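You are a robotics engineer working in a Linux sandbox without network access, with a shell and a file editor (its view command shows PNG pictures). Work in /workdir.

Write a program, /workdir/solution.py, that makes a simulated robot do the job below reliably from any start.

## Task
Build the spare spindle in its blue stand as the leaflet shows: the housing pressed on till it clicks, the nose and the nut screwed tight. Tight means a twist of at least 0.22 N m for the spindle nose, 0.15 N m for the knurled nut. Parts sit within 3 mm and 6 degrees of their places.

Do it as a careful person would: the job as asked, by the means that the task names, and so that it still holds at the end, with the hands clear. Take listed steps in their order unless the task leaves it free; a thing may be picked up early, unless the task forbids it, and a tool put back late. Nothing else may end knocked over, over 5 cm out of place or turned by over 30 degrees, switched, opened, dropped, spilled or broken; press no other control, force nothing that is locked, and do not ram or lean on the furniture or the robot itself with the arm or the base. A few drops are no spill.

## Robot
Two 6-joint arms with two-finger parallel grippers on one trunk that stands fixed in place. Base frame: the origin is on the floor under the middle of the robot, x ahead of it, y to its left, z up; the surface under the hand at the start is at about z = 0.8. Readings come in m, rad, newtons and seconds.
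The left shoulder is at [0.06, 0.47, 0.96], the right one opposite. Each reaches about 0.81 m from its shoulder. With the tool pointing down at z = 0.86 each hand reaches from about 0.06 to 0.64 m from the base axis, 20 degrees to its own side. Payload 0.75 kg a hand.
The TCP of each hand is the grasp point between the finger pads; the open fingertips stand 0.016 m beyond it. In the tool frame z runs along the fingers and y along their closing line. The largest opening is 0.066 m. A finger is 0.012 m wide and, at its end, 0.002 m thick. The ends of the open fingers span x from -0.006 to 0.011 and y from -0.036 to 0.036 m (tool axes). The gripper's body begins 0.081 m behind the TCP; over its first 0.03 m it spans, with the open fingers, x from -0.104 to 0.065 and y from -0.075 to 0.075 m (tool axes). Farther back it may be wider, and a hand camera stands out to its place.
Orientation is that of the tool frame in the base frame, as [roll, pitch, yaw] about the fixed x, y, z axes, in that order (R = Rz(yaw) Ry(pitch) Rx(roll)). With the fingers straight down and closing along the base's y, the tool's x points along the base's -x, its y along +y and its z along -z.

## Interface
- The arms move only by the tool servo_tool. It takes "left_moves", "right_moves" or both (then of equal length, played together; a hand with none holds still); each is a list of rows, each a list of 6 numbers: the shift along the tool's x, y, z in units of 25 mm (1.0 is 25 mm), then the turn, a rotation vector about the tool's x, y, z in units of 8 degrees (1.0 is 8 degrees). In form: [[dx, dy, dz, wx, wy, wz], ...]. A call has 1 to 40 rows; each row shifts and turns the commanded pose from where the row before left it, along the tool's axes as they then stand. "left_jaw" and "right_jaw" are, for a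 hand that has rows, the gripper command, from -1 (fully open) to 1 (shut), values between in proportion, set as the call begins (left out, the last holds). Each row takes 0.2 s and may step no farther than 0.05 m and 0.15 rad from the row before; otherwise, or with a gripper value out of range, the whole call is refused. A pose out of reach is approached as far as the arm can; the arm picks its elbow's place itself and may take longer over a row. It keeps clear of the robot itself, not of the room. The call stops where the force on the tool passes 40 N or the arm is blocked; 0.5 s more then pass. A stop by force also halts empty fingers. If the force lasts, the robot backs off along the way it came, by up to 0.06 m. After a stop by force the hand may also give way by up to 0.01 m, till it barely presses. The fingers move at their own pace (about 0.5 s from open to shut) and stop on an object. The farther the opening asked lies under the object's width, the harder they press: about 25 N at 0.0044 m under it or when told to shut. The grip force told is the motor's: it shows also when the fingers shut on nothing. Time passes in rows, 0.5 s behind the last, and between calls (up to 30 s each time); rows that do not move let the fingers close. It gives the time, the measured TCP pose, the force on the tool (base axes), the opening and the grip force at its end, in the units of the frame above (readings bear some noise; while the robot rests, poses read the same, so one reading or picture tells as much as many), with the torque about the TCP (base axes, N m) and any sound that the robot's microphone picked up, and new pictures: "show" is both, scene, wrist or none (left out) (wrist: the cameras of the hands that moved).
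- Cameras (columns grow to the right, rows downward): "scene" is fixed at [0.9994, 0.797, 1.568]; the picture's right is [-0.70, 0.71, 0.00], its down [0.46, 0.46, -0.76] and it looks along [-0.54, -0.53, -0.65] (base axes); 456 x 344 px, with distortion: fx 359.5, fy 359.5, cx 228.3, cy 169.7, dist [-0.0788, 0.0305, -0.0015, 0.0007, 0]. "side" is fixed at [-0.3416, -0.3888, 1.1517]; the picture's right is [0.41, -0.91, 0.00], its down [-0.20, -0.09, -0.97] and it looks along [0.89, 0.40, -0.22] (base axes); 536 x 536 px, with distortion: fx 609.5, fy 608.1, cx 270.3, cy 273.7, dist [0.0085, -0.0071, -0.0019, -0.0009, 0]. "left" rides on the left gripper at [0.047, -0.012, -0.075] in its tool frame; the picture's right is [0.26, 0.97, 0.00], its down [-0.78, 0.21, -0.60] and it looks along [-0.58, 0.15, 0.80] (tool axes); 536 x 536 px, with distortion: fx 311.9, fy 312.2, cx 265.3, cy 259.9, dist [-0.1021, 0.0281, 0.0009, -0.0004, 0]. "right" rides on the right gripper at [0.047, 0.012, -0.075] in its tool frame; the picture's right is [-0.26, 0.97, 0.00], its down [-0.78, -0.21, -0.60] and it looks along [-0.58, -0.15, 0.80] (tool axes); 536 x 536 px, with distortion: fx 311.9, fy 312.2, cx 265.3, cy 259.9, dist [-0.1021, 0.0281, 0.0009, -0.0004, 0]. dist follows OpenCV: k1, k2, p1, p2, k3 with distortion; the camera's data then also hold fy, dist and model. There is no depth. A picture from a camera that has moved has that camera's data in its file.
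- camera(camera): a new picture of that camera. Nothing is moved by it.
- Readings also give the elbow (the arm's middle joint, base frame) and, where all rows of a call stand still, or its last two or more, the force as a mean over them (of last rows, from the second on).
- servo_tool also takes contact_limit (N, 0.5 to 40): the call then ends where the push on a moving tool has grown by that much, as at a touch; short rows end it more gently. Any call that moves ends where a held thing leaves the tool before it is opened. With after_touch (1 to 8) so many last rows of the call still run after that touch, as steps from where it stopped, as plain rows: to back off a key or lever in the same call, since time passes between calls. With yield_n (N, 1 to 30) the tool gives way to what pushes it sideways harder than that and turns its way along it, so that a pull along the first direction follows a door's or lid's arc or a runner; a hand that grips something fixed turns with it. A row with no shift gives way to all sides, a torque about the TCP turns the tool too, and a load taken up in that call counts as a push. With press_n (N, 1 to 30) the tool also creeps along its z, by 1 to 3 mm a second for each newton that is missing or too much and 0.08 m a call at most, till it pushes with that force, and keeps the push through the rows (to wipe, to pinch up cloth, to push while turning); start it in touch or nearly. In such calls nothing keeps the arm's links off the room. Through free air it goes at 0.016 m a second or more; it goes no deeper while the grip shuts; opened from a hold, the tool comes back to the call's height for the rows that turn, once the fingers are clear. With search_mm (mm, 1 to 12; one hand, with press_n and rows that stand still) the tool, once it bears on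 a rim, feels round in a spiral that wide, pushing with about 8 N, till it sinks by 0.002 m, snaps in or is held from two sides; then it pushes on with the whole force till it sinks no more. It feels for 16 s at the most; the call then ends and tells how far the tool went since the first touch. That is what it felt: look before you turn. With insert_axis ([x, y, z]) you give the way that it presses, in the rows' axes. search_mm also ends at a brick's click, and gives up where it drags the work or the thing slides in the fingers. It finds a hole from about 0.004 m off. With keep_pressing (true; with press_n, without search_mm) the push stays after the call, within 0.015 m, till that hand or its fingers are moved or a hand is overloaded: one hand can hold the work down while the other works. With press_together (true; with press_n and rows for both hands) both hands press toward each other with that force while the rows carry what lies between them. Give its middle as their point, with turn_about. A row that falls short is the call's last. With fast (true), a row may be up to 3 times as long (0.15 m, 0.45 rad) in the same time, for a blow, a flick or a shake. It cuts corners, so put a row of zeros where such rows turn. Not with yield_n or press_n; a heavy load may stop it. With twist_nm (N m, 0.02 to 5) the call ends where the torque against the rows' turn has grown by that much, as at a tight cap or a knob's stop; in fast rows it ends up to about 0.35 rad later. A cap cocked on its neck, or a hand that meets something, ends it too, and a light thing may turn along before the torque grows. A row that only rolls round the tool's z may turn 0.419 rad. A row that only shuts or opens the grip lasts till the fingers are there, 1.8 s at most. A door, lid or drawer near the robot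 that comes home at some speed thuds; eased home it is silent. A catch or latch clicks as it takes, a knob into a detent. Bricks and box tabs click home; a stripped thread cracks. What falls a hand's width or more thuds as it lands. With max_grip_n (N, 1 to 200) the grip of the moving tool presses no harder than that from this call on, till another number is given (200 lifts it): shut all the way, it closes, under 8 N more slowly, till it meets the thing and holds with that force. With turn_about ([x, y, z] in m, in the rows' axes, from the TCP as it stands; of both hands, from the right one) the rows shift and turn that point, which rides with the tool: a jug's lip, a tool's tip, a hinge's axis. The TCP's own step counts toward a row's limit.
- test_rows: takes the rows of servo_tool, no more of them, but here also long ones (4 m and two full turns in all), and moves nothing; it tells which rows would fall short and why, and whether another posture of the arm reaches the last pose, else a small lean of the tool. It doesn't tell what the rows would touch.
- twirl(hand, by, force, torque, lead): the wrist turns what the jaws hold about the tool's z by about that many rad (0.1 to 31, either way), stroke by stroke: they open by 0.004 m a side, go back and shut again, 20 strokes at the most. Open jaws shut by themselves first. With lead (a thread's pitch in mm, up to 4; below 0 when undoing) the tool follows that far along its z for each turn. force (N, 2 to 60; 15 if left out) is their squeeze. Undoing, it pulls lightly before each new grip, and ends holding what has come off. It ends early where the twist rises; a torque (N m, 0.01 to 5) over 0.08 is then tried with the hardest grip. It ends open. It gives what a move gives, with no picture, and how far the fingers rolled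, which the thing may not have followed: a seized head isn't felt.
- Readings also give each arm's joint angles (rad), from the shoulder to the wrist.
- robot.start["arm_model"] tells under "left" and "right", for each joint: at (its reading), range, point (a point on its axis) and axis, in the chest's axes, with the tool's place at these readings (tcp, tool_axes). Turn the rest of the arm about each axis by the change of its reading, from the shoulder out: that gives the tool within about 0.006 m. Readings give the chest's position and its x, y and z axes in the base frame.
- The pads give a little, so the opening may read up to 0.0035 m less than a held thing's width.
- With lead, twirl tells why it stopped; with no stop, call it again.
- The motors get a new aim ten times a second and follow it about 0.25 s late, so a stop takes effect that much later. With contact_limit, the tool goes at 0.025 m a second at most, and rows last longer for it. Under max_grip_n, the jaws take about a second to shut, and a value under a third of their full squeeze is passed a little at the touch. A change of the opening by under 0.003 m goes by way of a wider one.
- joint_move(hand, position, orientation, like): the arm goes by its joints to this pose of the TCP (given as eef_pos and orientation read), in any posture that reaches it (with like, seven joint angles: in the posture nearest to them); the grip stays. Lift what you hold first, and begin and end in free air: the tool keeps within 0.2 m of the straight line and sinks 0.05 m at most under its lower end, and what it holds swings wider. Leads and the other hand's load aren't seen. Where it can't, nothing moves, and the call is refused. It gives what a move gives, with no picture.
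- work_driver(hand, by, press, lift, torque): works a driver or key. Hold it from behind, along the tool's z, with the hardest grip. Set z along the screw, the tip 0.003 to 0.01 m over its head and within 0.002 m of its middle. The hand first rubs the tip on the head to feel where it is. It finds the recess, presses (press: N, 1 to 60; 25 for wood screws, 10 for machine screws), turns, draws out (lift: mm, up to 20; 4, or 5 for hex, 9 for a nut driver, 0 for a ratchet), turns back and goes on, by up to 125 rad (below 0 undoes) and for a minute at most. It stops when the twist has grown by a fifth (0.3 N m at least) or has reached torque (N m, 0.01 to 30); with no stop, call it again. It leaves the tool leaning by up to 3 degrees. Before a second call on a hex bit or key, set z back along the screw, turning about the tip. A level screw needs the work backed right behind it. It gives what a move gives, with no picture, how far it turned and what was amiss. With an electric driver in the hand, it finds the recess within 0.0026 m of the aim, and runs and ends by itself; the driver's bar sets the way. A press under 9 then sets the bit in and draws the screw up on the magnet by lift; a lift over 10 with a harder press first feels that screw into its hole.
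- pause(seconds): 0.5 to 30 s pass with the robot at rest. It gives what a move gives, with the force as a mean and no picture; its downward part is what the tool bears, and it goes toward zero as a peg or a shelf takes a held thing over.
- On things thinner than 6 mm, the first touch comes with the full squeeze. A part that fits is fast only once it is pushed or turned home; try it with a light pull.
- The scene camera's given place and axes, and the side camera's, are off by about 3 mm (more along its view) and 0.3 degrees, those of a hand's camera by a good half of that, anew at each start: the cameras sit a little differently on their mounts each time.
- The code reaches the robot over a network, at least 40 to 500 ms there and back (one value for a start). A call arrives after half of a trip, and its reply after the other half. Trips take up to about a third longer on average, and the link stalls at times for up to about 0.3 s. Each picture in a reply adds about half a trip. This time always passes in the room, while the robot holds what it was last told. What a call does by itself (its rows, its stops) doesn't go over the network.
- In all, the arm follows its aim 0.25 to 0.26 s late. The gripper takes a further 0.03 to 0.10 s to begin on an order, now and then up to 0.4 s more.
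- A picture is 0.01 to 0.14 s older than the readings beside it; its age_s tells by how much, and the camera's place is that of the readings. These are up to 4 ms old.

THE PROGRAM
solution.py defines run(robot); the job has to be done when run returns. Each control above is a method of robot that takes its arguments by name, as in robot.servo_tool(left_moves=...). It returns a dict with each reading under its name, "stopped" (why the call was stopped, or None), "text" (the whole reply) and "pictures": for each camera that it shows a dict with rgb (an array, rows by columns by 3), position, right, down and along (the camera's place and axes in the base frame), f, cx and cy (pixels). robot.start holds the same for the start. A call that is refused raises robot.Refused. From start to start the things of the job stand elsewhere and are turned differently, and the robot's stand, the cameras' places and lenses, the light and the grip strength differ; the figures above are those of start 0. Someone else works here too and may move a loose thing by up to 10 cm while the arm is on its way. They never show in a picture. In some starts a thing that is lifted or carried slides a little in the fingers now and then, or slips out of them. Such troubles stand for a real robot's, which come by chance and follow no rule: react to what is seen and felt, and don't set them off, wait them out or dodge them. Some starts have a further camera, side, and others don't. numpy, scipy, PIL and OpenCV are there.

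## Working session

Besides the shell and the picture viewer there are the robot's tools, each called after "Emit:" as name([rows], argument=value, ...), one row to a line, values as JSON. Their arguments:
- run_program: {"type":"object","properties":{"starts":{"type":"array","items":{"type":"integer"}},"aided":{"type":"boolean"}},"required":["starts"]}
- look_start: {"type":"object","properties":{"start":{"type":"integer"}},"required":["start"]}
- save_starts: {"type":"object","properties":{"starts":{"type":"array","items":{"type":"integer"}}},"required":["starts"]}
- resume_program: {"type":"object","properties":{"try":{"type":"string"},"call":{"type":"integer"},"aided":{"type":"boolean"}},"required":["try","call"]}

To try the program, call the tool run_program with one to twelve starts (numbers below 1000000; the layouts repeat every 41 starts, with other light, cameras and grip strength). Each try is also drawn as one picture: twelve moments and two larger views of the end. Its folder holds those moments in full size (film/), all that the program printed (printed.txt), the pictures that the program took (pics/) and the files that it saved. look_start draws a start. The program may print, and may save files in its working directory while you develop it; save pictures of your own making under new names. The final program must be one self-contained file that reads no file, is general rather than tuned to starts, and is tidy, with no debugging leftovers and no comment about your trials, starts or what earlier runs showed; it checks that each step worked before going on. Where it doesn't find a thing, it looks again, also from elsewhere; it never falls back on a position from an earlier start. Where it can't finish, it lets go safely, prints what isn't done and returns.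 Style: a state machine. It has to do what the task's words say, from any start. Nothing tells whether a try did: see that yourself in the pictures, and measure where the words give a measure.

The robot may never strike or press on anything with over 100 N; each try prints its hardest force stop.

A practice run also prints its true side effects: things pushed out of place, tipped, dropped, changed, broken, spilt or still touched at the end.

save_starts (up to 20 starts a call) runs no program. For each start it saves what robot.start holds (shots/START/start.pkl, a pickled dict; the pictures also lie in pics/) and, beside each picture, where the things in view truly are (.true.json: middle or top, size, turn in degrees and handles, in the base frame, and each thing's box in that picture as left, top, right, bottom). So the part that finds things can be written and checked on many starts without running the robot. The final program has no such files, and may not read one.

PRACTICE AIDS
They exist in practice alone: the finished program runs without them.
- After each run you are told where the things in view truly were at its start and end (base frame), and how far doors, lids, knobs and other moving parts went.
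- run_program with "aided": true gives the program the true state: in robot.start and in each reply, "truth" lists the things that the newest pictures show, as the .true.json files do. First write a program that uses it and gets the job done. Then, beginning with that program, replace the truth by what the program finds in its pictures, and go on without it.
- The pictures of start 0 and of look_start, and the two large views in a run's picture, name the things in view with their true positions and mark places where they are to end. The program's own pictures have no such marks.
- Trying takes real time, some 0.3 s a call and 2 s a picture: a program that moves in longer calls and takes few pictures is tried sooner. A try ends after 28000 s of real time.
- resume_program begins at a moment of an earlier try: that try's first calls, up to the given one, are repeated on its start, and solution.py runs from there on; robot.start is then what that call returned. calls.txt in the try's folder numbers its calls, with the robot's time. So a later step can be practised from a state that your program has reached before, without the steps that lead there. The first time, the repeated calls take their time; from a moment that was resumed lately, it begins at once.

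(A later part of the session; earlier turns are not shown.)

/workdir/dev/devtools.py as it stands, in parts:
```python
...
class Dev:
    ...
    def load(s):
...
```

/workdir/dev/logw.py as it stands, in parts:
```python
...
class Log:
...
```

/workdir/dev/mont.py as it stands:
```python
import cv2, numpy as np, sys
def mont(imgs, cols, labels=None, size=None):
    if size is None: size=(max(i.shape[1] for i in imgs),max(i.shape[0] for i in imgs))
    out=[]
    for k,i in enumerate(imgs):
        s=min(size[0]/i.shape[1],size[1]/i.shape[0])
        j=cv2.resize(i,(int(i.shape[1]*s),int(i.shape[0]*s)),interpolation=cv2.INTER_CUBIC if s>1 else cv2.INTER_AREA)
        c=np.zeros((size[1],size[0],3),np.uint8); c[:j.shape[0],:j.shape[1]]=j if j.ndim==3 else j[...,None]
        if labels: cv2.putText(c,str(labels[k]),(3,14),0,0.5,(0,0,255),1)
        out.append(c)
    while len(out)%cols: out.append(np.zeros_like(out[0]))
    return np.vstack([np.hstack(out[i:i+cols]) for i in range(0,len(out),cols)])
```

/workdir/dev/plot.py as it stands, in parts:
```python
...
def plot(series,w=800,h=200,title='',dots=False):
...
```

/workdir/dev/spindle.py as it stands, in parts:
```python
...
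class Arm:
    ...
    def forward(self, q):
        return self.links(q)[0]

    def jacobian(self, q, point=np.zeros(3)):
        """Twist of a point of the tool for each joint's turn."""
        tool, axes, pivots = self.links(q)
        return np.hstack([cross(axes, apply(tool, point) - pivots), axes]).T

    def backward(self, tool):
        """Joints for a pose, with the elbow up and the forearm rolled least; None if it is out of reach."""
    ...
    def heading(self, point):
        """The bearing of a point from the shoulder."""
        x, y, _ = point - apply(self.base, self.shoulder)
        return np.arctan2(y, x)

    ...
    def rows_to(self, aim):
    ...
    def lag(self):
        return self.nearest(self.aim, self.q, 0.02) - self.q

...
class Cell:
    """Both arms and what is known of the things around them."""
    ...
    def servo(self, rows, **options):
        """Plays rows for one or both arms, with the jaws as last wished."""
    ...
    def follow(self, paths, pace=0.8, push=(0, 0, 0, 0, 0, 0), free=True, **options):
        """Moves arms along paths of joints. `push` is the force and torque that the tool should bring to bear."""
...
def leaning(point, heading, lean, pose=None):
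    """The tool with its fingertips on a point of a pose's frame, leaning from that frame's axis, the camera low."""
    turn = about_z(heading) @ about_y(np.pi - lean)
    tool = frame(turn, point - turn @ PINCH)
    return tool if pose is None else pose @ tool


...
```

View /workdir/v/a.png

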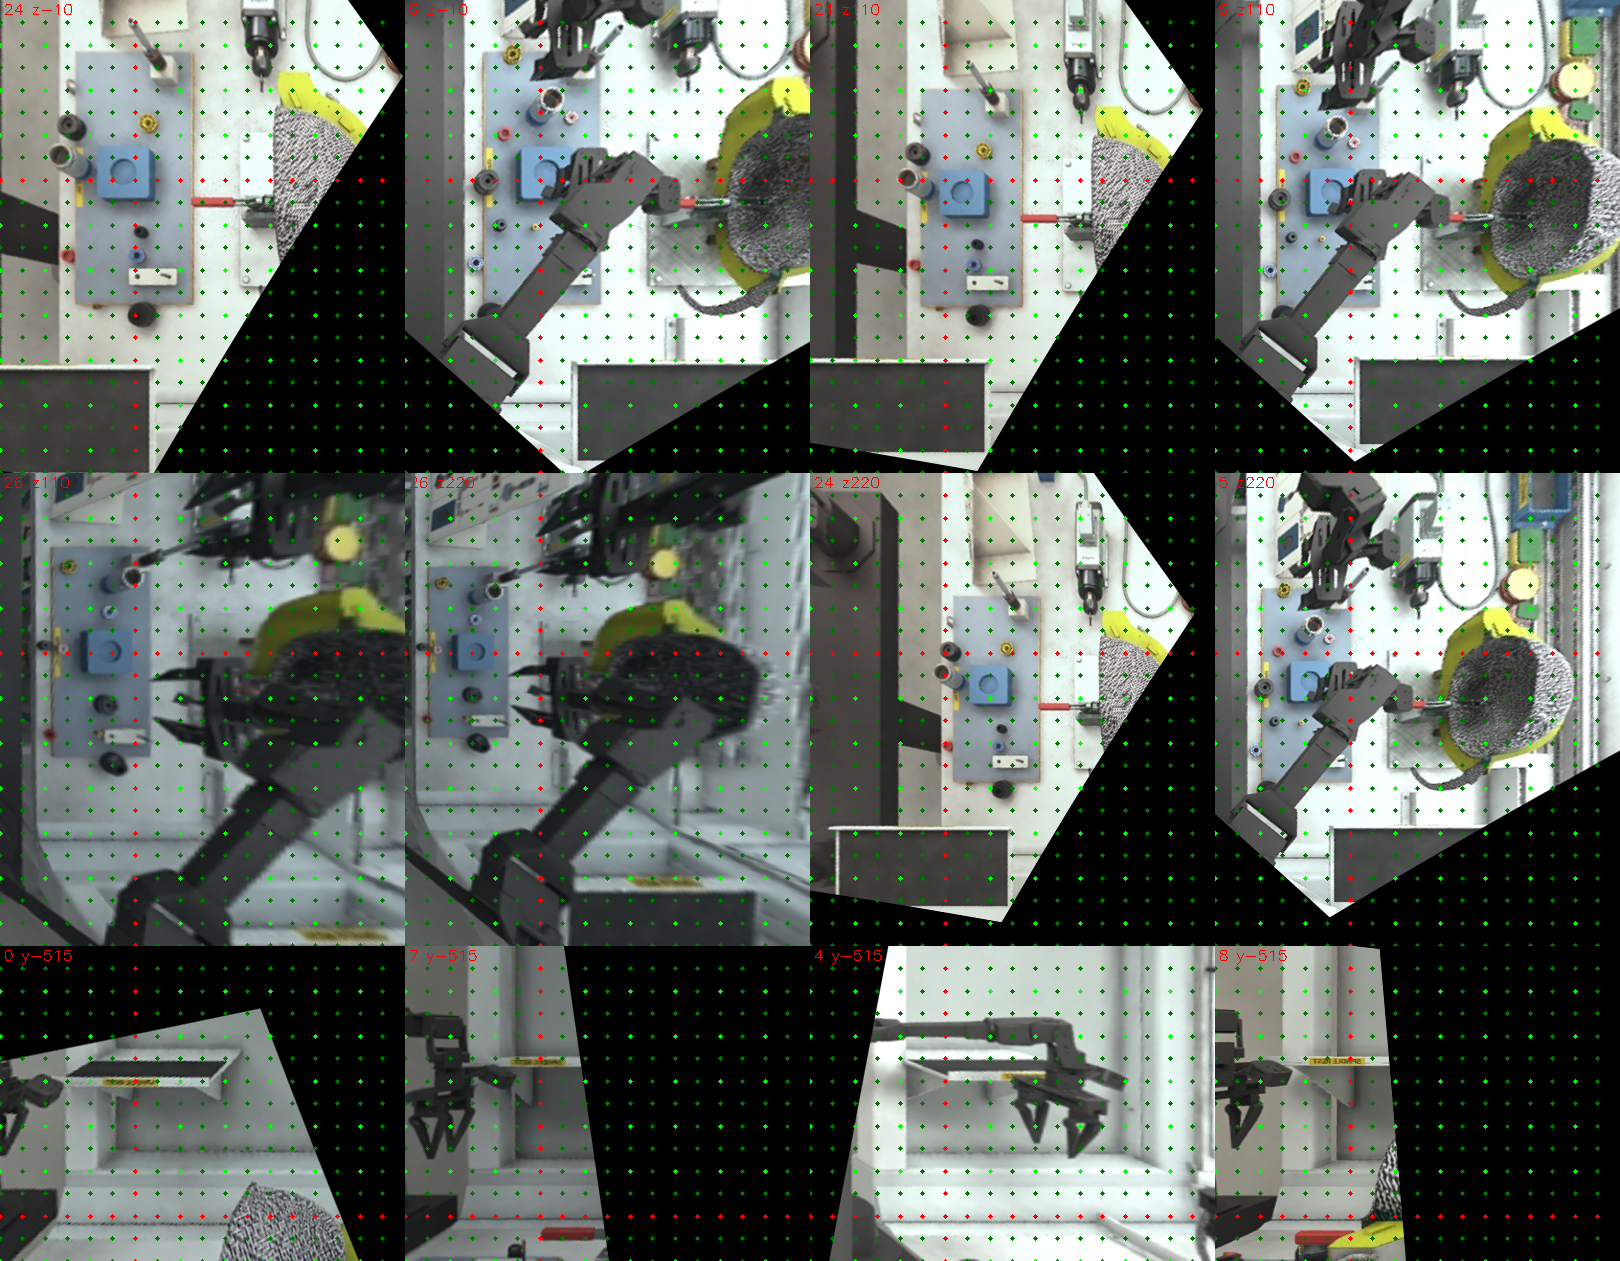

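```bash
cd /workdir; cat > solution.py <<'E'
import sys; sys.path.insert(0,'/workdir/dev')
from devtools import *
def run(robot):
    robot=Log(robot); c=Cell(robot); out=[]; rng=np.random.default_rng(1)
    Q={a:a.backward(leaning(np.array([0.4,0.12*a.sign,1.03]),a.heading(np.array([0.4,0.12*a.sign,1.03])),0.6)) for a in c.arms}
    c.follow({a:[Q[a]] for a in c.arms}); off=np.zeros(6)
    plan=[np.array([0,0,0,0,0,s])*1e-3 for s in (7,8,9,10,12,15,19,26) for k in range(6)]
    for k in range(110):
        while True:
            d=rng.normal(0,1,6)*np.array([6,18,12,8,10,8])*1e-3-(0.3*off if k else 0)
            if np.linalg.norm(c.arms[0].jacobian(Q[c.arms[0]])[3:]@d)>0.012: break
        off+=d; plan.append(d)
    off=np.zeros(6)
    for d in plan:
        off=off+d; r=c.servo({a:a.rows_to(a.forward(Q[a]+off)) for a in c.arms})
        out.append([(a.q,a.lag(),Q[a]+off) for a in c.arms])
    pickle.dump(np.array(out),open('steps.pkl','wb'))
E
cat > dev/t16.py <<'E'
import sys; sys.path.insert(0,'/workdir/dev')
from plot import *; import pickle
o=pickle.load(open(sys.argv[1],'rb'))*1e3
dq=np.diff(o[:,:,0],axis=0)
ims=[plot([o[:48,0,1,5],o[:48,1,1,5]],1500,170,'spin lag')]
for j in range(6): ims.append(np.hstack([plot([o[48:,0,1,j],o[48:,1,1,j]],900,170,f'joint {j} lag'),plot([(dq[47:,h,j],o[48:,h,1,j]) for h in (0,1)],600,170,'lag vs motion',True)]))
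cv2.imwrite('v/a.png',np.vstack(ims))
E
```

```text
(no output)
```

Emit:
run_program(starts=[1])

```text
start 1: the program ran to its end; ended at 137 s after 159 calls; force stops 0; side effects: none; picture: runs/014_start1/film.png
truly, at the start (base frame, m): rear cover middle [0.294, -0.126, 0.823], turned 50.0 degrees; small bearing middle [0.42, 0.235, 0.816], turned 82.0 degrees; rotor middle [0.475, 0.215, 0.89], turned -90.0 degrees; cooling fan middle [0.31, 0.171, 0.815], turned 92.0 degrees; large bearing middle [0.282, 0.015, 0.816], turned 177.0 degrees; dust ring middle [0.285, -0.266, 0.814], turned -29.0 degrees; brass collet middle [0.357, -0.306, 0.806], turned -49.0 degrees; long trimming burr middle [0.485, -0.23, 0.835], turned -90.0 degrees; motor housing middle [0.425, 0.156, 0.847], turned 11.0 degrees; spindle nose middle [0.397, -0.149, 0.828], turned -118.0 degrees; knurled nut middle [0.392, 0.077, 0.821], turned 30.0 degrees; spindle build stand middle [0.395, -0.01, 0.826], turned -90.0 degrees; spindle kit board middle [0.4, -0.01, 0.82], turned -90.0 degrees; spindle leaflet middle [0.4, 0.532, 0.933], turned -90.0 degrees; toggle clamp lever middle [0.629, -0.097, 0.917], turned to -0.0 degrees (shut 0.0, open 62.0); black router burr middle [0.69, 0.181, 0.85], turned 0.0 degrees
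truly, at the end (base frame, m): rear cover middle [0.294, -0.126, 0.823], turned 50.0 degrees; small bearing middle [0.42, 0.235, 0.816], turned 82.0 degrees; rotor middle [0.475, 0.215, 0.89], turned -90.0 degrees; cooling fan middle [0.31, 0.171, 0.815], turned 92.0 degrees; large bearing middle [0.282, 0.015, 0.816], turned 177.0 degrees; dust ring middle [0.285, -0.266, 0.814], turned -29.0 degrees; brass collet middle [0.357, -0.306, 0.806], turned -49.0 degrees; long trimming burr middle [0.485, -0.23, 0.835], turned -90.0 degrees; motor housing middle [0.425, 0.156, 0.847], turned 11.0 degrees; spindle nose middle [0.397, -0.149, 0.828], turned -118.0 degrees; knurled nut middle [0.392, 0.077, 0.821], turned 30.0 degrees; spindle build stand middle [0.395, -0.01, 0.826], turned -90.0 degrees; spindle kit board middle [0.4, -0.01, 0.82], turned -90.0 degrees; toggle clamp lever middle [0.629, -0.097, 0.917], turned to -0.0 degrees (shut 0.0, open 62.0); black router burr middle [0.69, 0.181, 0.85], turned 0.0 degrees; collet nut middle [0.69, 0.208, 0.85], turned 0.0 degrees
truly, parts that move: toggle clamp lever turns from 0 (shut) to 62 (open) degrees: -0 at the start, -0 to -0 on the way, -0 at the end
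```

```bash
cd /workdir; python dev/t16.py runs/014_start1/steps.pkl
```

```text
(no output)
```

View /workdir/v/a.png

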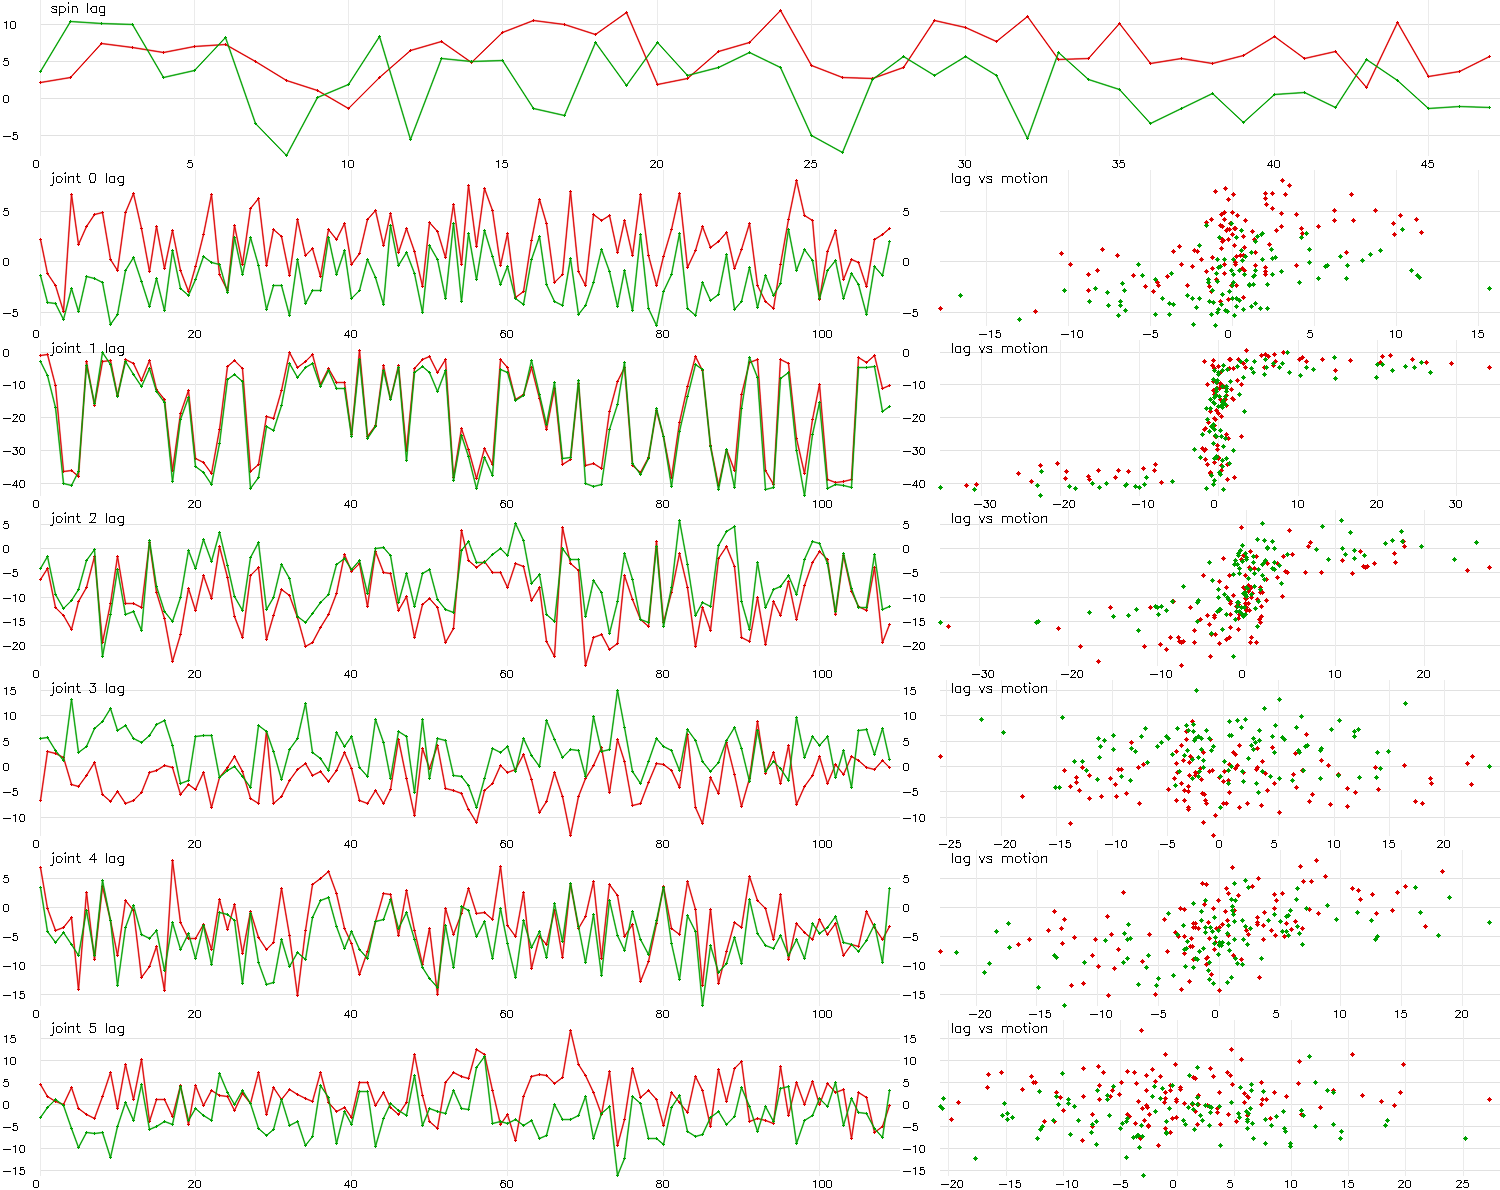

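```bash
cd /workdir; ls; wc -l src/*.py dev/*.py; cat build.py; cat src/10_geometry.py src/20_shapes.py
```

```text
build.py
ckpt
dev
pics
runs
shots
solution.py
src
start0
v
    99 src/10_geometry.py
   184 src/20_shapes.py
    53 src/30_kit.py
   168 src/40_vision.py
   250 src/50_arm.py
   192 src/60_cell.py
    95 src/70_skills.py
    43 dev/ba.py
    87 dev/devtools.py
    27 dev/exp_cover.py
    58 dev/finger.py
    37 dev/kin.py
    31 dev/logw.py
    12 dev/mont.py
    15 dev/plot.py
    12 dev/rect.py
     8 dev/show.py
  1053 dev/spindle.py
     8 dev/stops.py
    14 dev/t1.py
    11 dev/t10.py
    17 dev/t11.py
    28 dev/t12.py
    12 dev/t13.py
    16 dev/t14.py
    14 dev/t15.py
     7 dev/t16.py
    15 dev/t17.py
    10 dev/t18.py
    17 dev/t19.py
    12 dev/t2.py
     8 dev/t20.py
    12 dev/t3.py
    12 dev/t4.py
    28 dev/t5.py
    41 dev/t6.py
    10 dev/t7.py
    30 dev/t8.py
     9 dev/t9.py
   156 dev/vis.py
  2911 total
import glob,sys
src='\n\n'.join(open(f).read() for f in sorted(glob.glob('/workdir/src/[0-9]*.py')))
open('/workdir/dev/spindle.py','w').write(src)
if len(sys.argv)>1: open('/workdir/solution.py','w').write(src)
print(len(src.splitlines()),'lines')
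"""Builds the spare spindle in its blue stand, in the order of the leaflet.

All places are kept in the frame of the kit board: the origin is on the mat under the middle of the stand, z is up.
The hand cameras fit wire models to the edges in their pictures. That finds the parts, and it also corrects each
arm's readings, which are off by some degrees.
"""
import itertools

import cv2
import numpy as np
from scipy.spatial import ConvexHull
from scipy.spatial.transform import Rotation

MM = 1e-3
DEG = np.pi / 180
UP = np.array([0.0, 0.0, 1.0])


# ---------------------------------------------------------------- geometry

def unit(v):
    return v / (np.linalg.norm(v, axis=-1, keepdims=True) + 1e-15)


def cross(a, b):
    return a[..., [1, 2, 0]] * b[..., [2, 0, 1]] - a[..., [2, 0, 1]] * b[..., [1, 2, 0]]


def angle_between(a, b):
    return np.arccos(np.clip(unit(a) @ unit(b), -1, 1))


def about_y(a):
    c, s = np.cos(a), np.sin(a)
    return np.array([[c, 0, s], [0, 1, 0], [-s, 0, c]])


def about_z(a):
    c, s = np.cos(a), np.sin(a)
    return np.array([[c, -s, 0], [s, c, 0], [0, 0, 1]])


def rotation(vector):
    return cv2.Rodrigues(np.asarray(vector, float))[0]


def rotation_vector(matrix):
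    return Rotation.from_matrix(matrix).as_rotvec()


def swing(a, b):
    """The least rotation that takes direction a to direction b."""
    axis = cross(a, b)
    if np.linalg.norm(axis) < 1e-9:
        axis = cross(a, np.array([0.6, 0.48, 0.64]))
    return rotation(unit(axis) * angle_between(a, b))


def frame(turn=None, place=(0, 0, 0)):
    pose = np.eye(4)
    if turn is not None:
        pose[:3, :3] = turn
    pose[:3, 3] = place
    return pose


def inverse(pose):
    return frame(pose[:3, :3].T, -pose[:3, 3] @ pose[:3, :3])


def apply(pose, points):
    return points @ pose[:3, :3].T + pose[:3, 3]


def shifted(pose, by):
    return frame(pose[:3, :3], pose[:3, 3] + by)


def moved(pose, twist):
    """The pose shifted by twist[:3] and turned by twist[3:] about its own origin."""
    return frame(rotation(twist[3:]) @ pose[:3, :3], pose[:3, 3] + twist[:3])


def twist_between(start, end):
    return np.concatenate([end[:3, 3] - start[:3, 3], rotation_vector(end[:3, :3] @ start[:3, :3].T)])


def turned_about(pose, point, turn):
    return frame(turn @ pose[:3, :3], turn @ (pose[:3, 3] - point) + point)


def circle(count, phase=0.0):
    a = phase + np.arange(count) * 2 * np.pi / count
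    return np.stack([np.cos(a), np.sin(a), 0 * a], 1)


def spread(place, turn):
    """Covariance of a pose from the deviations of its place and of its turn (one number or three each)."""
    return np.diag(np.concatenate([np.broadcast_to(place, 3), np.broadcast_to(turn, 3)]) ** 2)
# ---------------------------------------------------------------- shapes
# A shape gives its edges as seen from an eye (points, tangents, outward normals, labels), tells which points it hides
# from that eye, and has a cloud of surface points for clearance checks. Sizes are given in mm.

class Lathe:
    """A turned body. The profile of (radius, height) runs outward along the bottom and up the outer wall."""

    def __init__(self, profile, faint=()):
        self.start = np.array([p[:2] for p in profile], float) * MM
        self.end = np.roll(self.start, -1, 0)
        along = unit(self.end - self.start)
        self.normal = np.stack([along[:, 1], -along[:, 0]], 1)
        self.corner_normal = unit(self.normal + np.roll(self.normal, 1, 0))
        self.rims = [i for i, (r, _) in enumerate(self.start) if r > 0 and i not in faint]
        self.walls = [i for i in range(len(profile))
                      if self.normal[i, 0] > 0.2 and self.end[i, 1] - self.start[i, 1] > 1.4 * MM]
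        self.radius, self.height = self.start.max(0)
        self.middle = UP * (self.height + self.start[:, 1].min()) / 2
        self.reach = np.hypot(self.radius, self.height - self.middle[2])
        levels = np.linspace(self.start[:, 1].min(), self.height, int(self.height / (5 * MM)) + 2)
        radii = [self.radius_at(z) for z in levels]
        self.cloud = np.vstack([circle(int(r / MM) + 6) * r + UP * z for r, z in zip(radii, levels)])

    def radius_at(self, z):
        (r0, z0), (r1, z1) = self.start.T, self.end.T
        spans = (z0 - 1e-9 <= z) & (z <= z1 + 1e-9) & (z1 > z0)
        return np.max((r0 + (r1 - r0) * (z - z0) / np.where(spans, z1 - z0, 1))[spans], initial=0)

    def edges(self, eye, step):
        found = []
        distance, bearing = np.hypot(eye[0], eye[1]), np.arctan2(eye[1], eye[0])
        for i in self.rims:
            r, z = self.start[i]
            out = circle(max(12, int(2 * np.pi * r / step)), bearing)
            normal = out * self.corner_normal[i, 0] + UP * self.corner_normal[i, 1]
            found.append((out * r + UP * z, cross(UP, out), normal, np.full(len(out), i)))
        for i in self.walls:
            (r, z), (nr, nz), run = self.start[i], self.normal[i], self.end[i] - self.start[i]
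            grazing = (r - nz / nr * (eye[2] - z)) / max(distance, 1e-9)
            if abs(grazing) < 1:
                count = max(1, int(np.linalg.norm(run) / step))
                line = self.start[i] + (np.arange(count)[:, None] + 0.5) / count * run
                for side in (-1, 1):
                    out = np.repeat(circle(1, bearing + side * np.arccos(grazing)), count, 0)
                    found.append((line[:, :1] * out + line[:, 1:] * UP, nr * UP - nz * out, nr * out + nz * UP,
                                  np.full(count, 100 + i)))
        return [np.concatenate(column) for column in zip(*found)]

    def crossings(self, points, eye):
        """For each point and face, how far along the way to the eye the face is met (nan where it is not)."""
        ray = eye - points
        a, b, c = [(u[:, :2] * v[:, :2]).sum(1)[:, None] for u, v in ((ray, ray), (points, ray), (points, points))]
        z, dz = points[:, 2:], ray[:, 2:]
        (r0, z0), (r1, z1) = self.start.T, self.end.T
        with np.errstate(all="ignore"):
            t = (z0 - z) / dz
            rr = a * t * t + 2 * b * t + c
            best = np.where((z0 == z1) & ((rr - r0 * r0) * (rr - r1 * r1) <= 0) & (t > 0) & (t < 1), t, np.nan)
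            slope = (r1 - r0) / (z1 - z0)
            u, v = r0 + slope * (z - z0), slope * dz
            a, b = a - v * v, b - u * v
            root = np.sqrt(b * b - a * (c - u * u))
            for t in ((root - b) / a, (-root - b) / a):
                at = z + t * dz
                best = np.fmax(best, np.where((t > 0) & (t < 1) & ((at - z0) * (at - z1) <= 0), t, np.nan))
        return best

    def hides(self, points, eye):
        return np.isfinite(self.crossings(points, eye)).any(1)


class Hull:
    """A convex body around some points."""

    def __init__(self, corners):
        self.corners = np.array(corners, float) * MM
        planes = np.unique(ConvexHull(self.corners).equations.round(7), axis=0)
        self.normals, self.offsets = planes[:, :3], planes[:, 3]
        self.middle = (self.corners.min(0) + self.corners.max(0)) / 2
        self.reach = np.linalg.norm(self.corners - self.middle, axis=1).max()

    def distance(self, points):
        return (points @ self.normals.T + self.offsets).max(-1)

    def hides(self, points, eye):
        outside, rate = points @ self.normals.T + self.offsets, (eye - points) @ self.normals.T
        with np.errstate(all="ignore"):
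            t = -outside / rate
        return np.where(rate < 0, t, 0).max(1, initial=0) < np.where(rate >= 0, t, 1).min(1, initial=1)


def box(x, y, z):
    return Hull(list(itertools.product(x, y, z)))


class Block(Hull):
    """An upright block with rounded corners. Its foot lies in its own shadow and gives no edge."""

    def __init__(self, length, width, bottom, top, rounding):
        self.half = np.array([length / 2 - rounding, width / 2 - rounding, 0]) * MM
        self.bottom, self.top, self.rounding = bottom * MM, top * MM, rounding * MM
        out = circle(16, np.pi / 16)
        rim = out * self.rounding + np.sign(out) * self.half
        super().__init__(np.vstack([rim + UP * self.bottom, rim + UP * self.top]) / MM)
        rim = self.rim(4 * MM)[0]
        self.cloud = np.vstack([rim * scale + UP * self.top for scale in (1, 0.85, 0.7, 0.55)]
                               + [rim[::2] + UP * z for z in np.arange(self.bottom, self.top, 8 * MM)])

    def rim(self, step):
        points, normals = [], []
        for quarter in range(4):
            turn = about_z(quarter * np.pi / 2)
            a, b, _ = np.abs(self.half @ turn)
            count, bend = max(2, int(2 * b / step)), int(self.rounding * np.pi / 2 / step + 0.5)
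            along = np.concatenate([((np.arange(count) + 0.5) / count * 2 - 1) * b, np.full(bend, b)])
            bearing = np.concatenate([np.zeros(count), (np.arange(bend) + 0.5) / max(bend, 1) * np.pi / 2])
            out = np.stack([np.cos(bearing), np.sin(bearing), 0 * bearing], 1)
            points.append((np.stack([a + 0 * along, along, 0 * along], 1) + out * self.rounding) @ turn.T)
            normals.append(out @ turn.T)
        return np.vstack(points), np.vstack(normals)

    def edges(self, eye, step):
        rim, out = self.rim(step)
        found = [(rim + UP * self.top, cross(UP, out), unit(out + UP), np.zeros(len(rim), int))]
        count = int((self.top - self.bottom) / step)
        levels = self.bottom + (np.arange(count)[:, None] + 0.5) / max(count, 1) * (self.top - self.bottom)
        for signs, side in itertools.product(np.sign(circle(4, np.pi / 4)), (-1, 1)):
            corner = signs * self.half
            x, y, _ = eye - corner
            out = circle(1, np.arctan2(y, x) + side * np.arccos(min(1, self.rounding / np.hypot(x, y))))
            if count > 2 and (out * signs >= 0).all():
                out = np.repeat(out, count, 0)
                found.append((corner + out * self.rounding + levels * UP, UP + 0 * out, out, np.full(count, 100)))
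        return [np.concatenate(column) for column in zip(*found)]


class Stand(Block):
    """The blue block with its round pocket."""

    def __init__(self):
        super().__init__(110, 110, 0, 33, 8)
        self.pocket = Lathe([(27.75, 33), (26.6, 31.7), (26.6, 25)], faint=(2,))
        self.pocket.corner_normal[:] = (-0.7, 0.7)
        self.pocket.walls = []

    def edges(self, eye, step):
        rims = self.pocket.edges(eye, step)
        rims[3] = rims[3] + 1
        return [np.concatenate(pair) for pair in zip(super().edges(eye, step), rims)]

    def hides(self, points, eye):
        (mouth, _), (wall, level), (_, floor) = self.pocket.start
        within = (np.hypot(points[:, 0], points[:, 1]) < mouth) & (points[:, 2] > floor)
        out = points + (eye - points) * np.maximum((level - points[:, 2:]) / (eye[2] - points[:, 2:]), 0)
        walled = (np.hypot(out[:, 0], out[:, 1]) > wall) & (points[:, 2] < level)
        return np.where(within, walled, super().hides(points, eye))


class Thing:
    """A shape at a pose. `doubt` is the covariance of that pose, or None while the pose is taken as known."""

    def __init__(self, name, shape, pose=None, doubt=None):
        self.name, self.shape, self.pose, self.doubt = name, shape, pose, doubt

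    @property
    def place(self):
        return self.pose[:3, 3]

    @property
    def axis(self):
        return self.pose[:3, 2]

    @property
    def middle(self):
        return apply(self.pose, self.shape.middle)

    def hides(self, points, eye):
        sight = unit(points - eye)
        offset = self.middle - eye
        hidden = offset @ offset - (sight @ offset) ** 2 < self.shape.reach ** 2
        if hidden.any():
            back = inverse(self.pose)
            hidden[hidden] = self.shape.hides(apply(back, points[hidden]), apply(back, eye))
        return hidden
```

```bash
cd /workdir; cat src/30_kit.py src/40_vision.py
```

```text
# ---------------------------------------------------------------- the kit

TABLE = -10 * MM
STAND_TOP = 33 * MM

PROFILES = {
    "rear cover": [(5, 0), (26, 0), (26, 18), (21.5, 18), (21.5, 25), (20.3, 26), (14.2, 26), (13.4, 25.2), (13.4, 20), (5, 20)],
    "small bearing": [(5, 0), (13, 0), (13, 12), (10.8, 12), (7.2, 12), (5, 12)],
    "rotor": [(0, 0), (4.5, 0), (4.5, 28), (14.5, 28), (14.5, 76), (10, 76), (10, 88), (7, 88), (7, 156), (5.2, 156), (5.2, 140), (0, 140)],
    "motor housing": [(22, 0), (26, 0), (26, 12), (26, 27), (26, 63), (23.5, 63), (23.5, 75), (20, 75), (20, 62), (16, 62), (16, 10), (22, 10)],
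    "cooling fan": [(7.5, 0), (19, 0), (19, 10), (17.3, 10), (10.3, 10), (7.5, 10)],
    "large bearing": [(7.6, 0), (16, 0), (16, 13), (13.8, 13), (9.7, 13), (7.6, 13)],
    "spindle nose": [(24, 0), (27.5, 0), (27.5, 18), (20, 36), (7.5, 36), (7.5, 34), (24, 14)],
    "dust ring": [(7.7, 0), (14, 0), (14, 9), (7.7, 9)],
    "brass collet": [(3, 0), (4.5, 0), (6, 18), (3, 18)],
    "long trimming burr": [(0, 0), (2.8, 0), (2.8, 50), (0, 50)],
    "knurled nut": [(7.5, 0), (12.3, 0), (12.3, 17), (10.3, 22), (4.2, 22), (4.2, 18), (7.5, 18)],
}


# name: height of the grip on the part, height of its foot when it first meets its seat, and when it is home
PLACES = {
    "rear cover": (13, 33, 25),
    "small bearing": (9.5, 51, 45),
    "rotor": (66, 57, 29),
    "motor housing": (50, 185, 43),
    "cooling fan": (6, 185, 117),
    "large bearing": (8, 185, 127),
    "spindle nose": (11, 185, 106),
    "dust ring": (5.5, 185, 142),
    "brass collet": (14, 185, 169),
    "long trimming burr": (28, 187, 160),
    "knurled nut": (11, 210, 168),
}


class Part(Thing):
    def __init__(self, name):
        super().__init__(name, Lathe(PROFILES[name]))
        self.grip, self.entry, self.seat = np.array(PLACES[name]) * MM
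        self.width = 2 * self.shape.radius_at(self.grip)


def fixtures():
    """What is fixed to the board."""
    def at(x, y):
        return frame(None, (x * MM, y * MM, 0))
    return [Thing("board", Block(260, 560, -10, -0.5, 0.1), at(5, 0)),
            Thing("mat", Block(254, 554, -1, 0, 0.1), at(5, 0)),
            Thing("label", Block(13, 130, -1, 0.2, 0.1), at(-113, 0)),
            Thing("stand", Stand(), at(0, 0)),
            Thing("rotor block", Block(47, 47, 0, 30, 4.6), at(80, 225)),
            Thing("burr block", Block(103.5, 35, 0, 12, 4.7), at(55, -220))]
# ---------------------------------------------------------------- pictures

class View:
    """A picture, its lens, and the camera's pose with its covariance."""

    def __init__(self, picture, pose, doubt=None, mask=None):
        self.rgb, self.pose, self.expected, self.doubt = picture["rgb"], pose, pose, doubt
        self.focal = np.array([picture["f"], picture.get("fy", picture["f"])])
        self.centre = np.array([picture["cx"], picture["cy"]])
        self.distortion = np.array(picture.get("dist", np.zeros(5)), float)
        self.size = np.array(self.rgb.shape[1::-1])
        self.smooth = cv2.GaussianBlur(self.rgb.astype(np.float32), (0, 0), 0.7)
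        self.mask = np.zeros(self.rgb.shape[:2], np.uint8) if mask is None else mask

    @property
    def eye(self):
        return self.pose[:3, 3]

    def pixels(self, local):
        flat = np.clip(local[..., :2] / np.maximum(local[..., 2:], 1e-3), -2, 2)
        x, y = flat[..., 0], flat[..., 1]
        k1, k2, p1, p2, k3 = self.distortion
        r = x * x + y * y
        gain = 1 + r * (k1 + r * (k2 + r * k3))
        return np.stack([x * gain + 2 * p1 * x * y + p2 * (r + 2 * x * x),
                         y * gain + p1 * (r + 2 * y * y) + 2 * p2 * x * y], -1) * self.focal + self.centre

    def project(self, points):
        return self.pixels((points - self.eye) @ self.pose[:3, :3])

    def rays(self, pixels):
        lens = np.array([[self.focal[0], 0, self.centre[0]], [0, self.focal[1], self.centre[1]], [0, 0, 1]])
        flat = cv2.undistortPointsIter(np.array(pixels, float).reshape(-1, 1, 2), lens, self.distortion, None, None,
                                       (cv2.TERM_CRITERIA_COUNT, 12, 0)).reshape(-1, 2)
        return unit(np.column_stack([flat, np.ones(len(flat))])) @ self.pose[:3, :3].T

    def on_level(self, pixels, z):
        rays = self.rays(pixels)
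        return self.eye + rays * ((z - self.eye[2]) / np.minimum(rays[:, 2:], -1e-3))

    def shows(self, points):
        """Which points fall inside the picture and beside the hand's own fingers."""
        pixels = self.project(points)
        ok = ((points - self.eye) @ self.pose[:3, 2] > 0.02) & (pixels > 3).all(-1) & (pixels < self.size - 4).all(-1)
        ok[ok] = self.mask[pixels[ok, 1].astype(int), pixels[ok, 0].astype(int)] == 0
        return ok

    def colours(self, pixels):
        pixels = pixels.astype(np.float32)
        return cv2.remap(self.smooth, pixels[..., 0], pixels[..., 1], cv2.INTER_LINEAR, borderMode=cv2.BORDER_REPLICATE)

    def outline(self, thing, hiders=(), spacing=3.0):
        """The visible edges of a thing, in its own frame: points, tangents, labels."""
        eye = apply(inverse(thing.pose), self.eye)
        step = spacing * np.linalg.norm(eye - thing.shape.middle) / self.focal[0]
        points, tangents, normals, labels = thing.shape.edges(eye, step)
        lifted = points + normals * 0.15 * MM
        placed = apply(thing.pose, lifted)
        ok = self.shows(placed)
        ok[ok] = ~thing.shape.hides(lifted[ok], eye)
        for hider in hiders:
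            if hider is not thing and ok.any():
                ok[ok] = ~hider.hides(placed[ok], self.eye)
        return points[ok], tangents[ok], labels[ok]

    def across(self, points, tangents):
        """Pixels of edge points, the edges' normals there, and how far a point's shift moves it along that normal."""
        pixels = self.project(points)
        slopes = (self.project(points[:, None] + np.eye(3) * 1e-5) - pixels[:, None]) / 1e-5
        along = unit(np.einsum("nij,ni->nj", slopes, tangents))
        normals = np.stack([along[:, 1], -along[:, 0]], 1)
        return pixels, normals, np.einsum("nij,nj->ni", slopes, normals)

    def steps(self, pixels, normals, reach):
        """Offsets and strengths (0 to 1) of the steps in colour along each normal."""
        k = np.arange(-reach - 1, reach + 2)
        line = pixels[:, None] + k[:, None] * normals[:, None]
        aside = 1.2 * np.stack([-normals[:, 1], normals[:, 0]], 1)[:, None]
        colour = (self.colours(line) + self.colours(line + aside) + self.colours(line - aside)) / 3
        slope = np.linalg.norm(colour[:, 2:] - colour[:, :-2], axis=2) / 2
        a, b, c = slope[:, :-2], slope[:, 1:-1], slope[:, 2:]
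        offsets = k[2:-2] + np.clip(0.5 * (a - c) / np.minimum(a - 2 * b + c, -1e-6), -0.5, 0.5)
        contrast = (b / (colour[:, 2:-2].mean(2) + 25)) ** 2
        return offsets, np.where((b > a) & (b >= c), contrast / (contrast + 0.06 ** 2), 0)

    def edge_maps(self, blur):
        """Blurred edge strength for each of twelve directions."""
        gx, gy = (cv2.Sobel(self.smooth, cv2.CV_32F, *d) / 8 for d in ((1, 0), (0, 1)))
        xx, yy, xy = (gx * gx).sum(2), (gy * gy).sum(2), (gx * gy).sum(2)
        contrast = (xx + yy) / (self.smooth.mean(2) + 25) ** 2
        strength = contrast / (contrast + 0.06 ** 2) * (self.mask == 0)
        direction = np.arctan2(2 * xy, xx - yy) / 2
        return np.array([cv2.GaussianBlur((strength * np.cos(direction - k * np.pi / 12) ** 8).astype(np.float32),
                                          (0, 0), blur) for k in range(12)])

    def edge_score(self, maps, pixels, normals):
        direction = np.round(np.arctan2(normals[..., 1], normals[..., 0]) * 12 / np.pi).astype(int) % 12
        whole = np.round(pixels).astype(int)
        inside = np.clip(whole, 0, self.size - 1)
        return maps[direction, inside[..., 1], inside[..., 0]] * (whole == inside).all(-1)


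def nearest_steps(offsets, strengths, expected, width):
    """Where the picture's edge lies near each expected offset, and how surely there is one."""
    weight = strengths * np.exp(-0.5 * ((offsets - expected[:, None]) / width) ** 2)
    total = weight.sum(1)
    return (weight * offsets).sum(1) / (total + 1e-9), total / (total + 0.15)


def fit(views, things, hiders, widths=(3, 2, 1.3, 0.9, 0.7)):
    """Moves the cameras and things that are in doubt until the things' edges lie on those in the pictures.

    `hiders` lists for each view what may stand in the way. Returns for each view and thing how many edge points
    were in sight and what share of them was found.
    """
    free = [item for item in list(views) + list(things) if item.doubt is not None]
    slot = {item: np.arange(6 * k, 6 * k + 6) for k, item in enumerate(free)}
    first = {item: item.expected if item in views else item.pose for item in free}
    prior = np.zeros((6 * len(free),) * 2)
    for item in free:
        prior[np.ix_(slot[item], slot[item])] = np.linalg.inv(item.doubt)
    support, outlines, matrix = {}, {}, prior
    for stage, width in enumerate(widths):
        if stage % 2 == 0:
            outlines = {(view, thing): view.outline(thing, hidden, 3.0 if width < 1.5 else 4.5)
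                        for view, hidden in zip(views, hiders) for thing in things}
        terms = []
        for (view, thing), (points, tangents, _) in outlines.items():
            support[view, thing] = (len(points), 0.0)
            if len(points):
                points = apply(thing.pose, points)
                pixels, normals, pull = view.across(points, tangents @ thing.pose[:3, :3].T)
                jacobian = np.zeros((len(points), len(prior)))
                for item, sign in ((view, -1), (thing, 1)):
                    if item in slot:
                        jacobian[:, slot[item]] = sign * np.hstack([pull, cross(points - item.pose[:3, 3], pull)])
                terms.append((view, thing, jacobian, *view.steps(pixels, normals, int(2.5 * width + 2))))
        so_far = np.concatenate([twist_between(first[item], item.pose) for item in free] + [[]])
        change = np.zeros(len(prior))
        for _ in range(5):
            matrix, vector = prior.copy(), -prior @ so_far
            for view, thing, jacobian, offsets, strengths in terms:
                offset, sure = nearest_steps(offsets, strengths, jacobian @ change, width)
                weighted = jacobian.T * sure / (2 * width) ** 2
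                matrix += weighted @ jacobian
                vector += weighted @ offset
                support[view, thing] = (len(sure), sure.mean())
            change = np.linalg.solve(matrix, vector)
        for item in free:
            item.pose = moved(item.pose, change[slot[item]])
    doubt = np.linalg.inv(matrix)
    for item in free:
        item.doubt = doubt[np.ix_(slot[item], slot[item])]
    return support


def turn_onto_edges(view, things, pivot, span, step):
    """Turns the camera about a pivot, within a span, to where the things' edges match best."""
    outlines = [(thing, *view.outline(thing, things, 7.0)[:2]) for thing in things]
    points = np.vstack([apply(thing.pose, p) for thing, p, _ in outlines])
    if len(points) == 0:
        return
    normals = view.across(points, np.vstack([t @ thing.pose[:3, :3].T for thing, _, t in outlines]))[1]
    maps = view.edge_maps(0.45 * step * view.focal[0])
    turns = Rotation.from_rotvec(list(itertools.product(np.arange(-span, span + 1e-6, step), repeat=3))).as_matrix()
    scores = np.concatenate([view.edge_score(maps, view.project((points - pivot) @ batch + pivot), normals).sum(1)
                             for batch in np.array_split(turns, 1 + len(turns) // 200)])
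    view.pose = turned_about(view.pose, pivot, turns[scores.argmax()])
```

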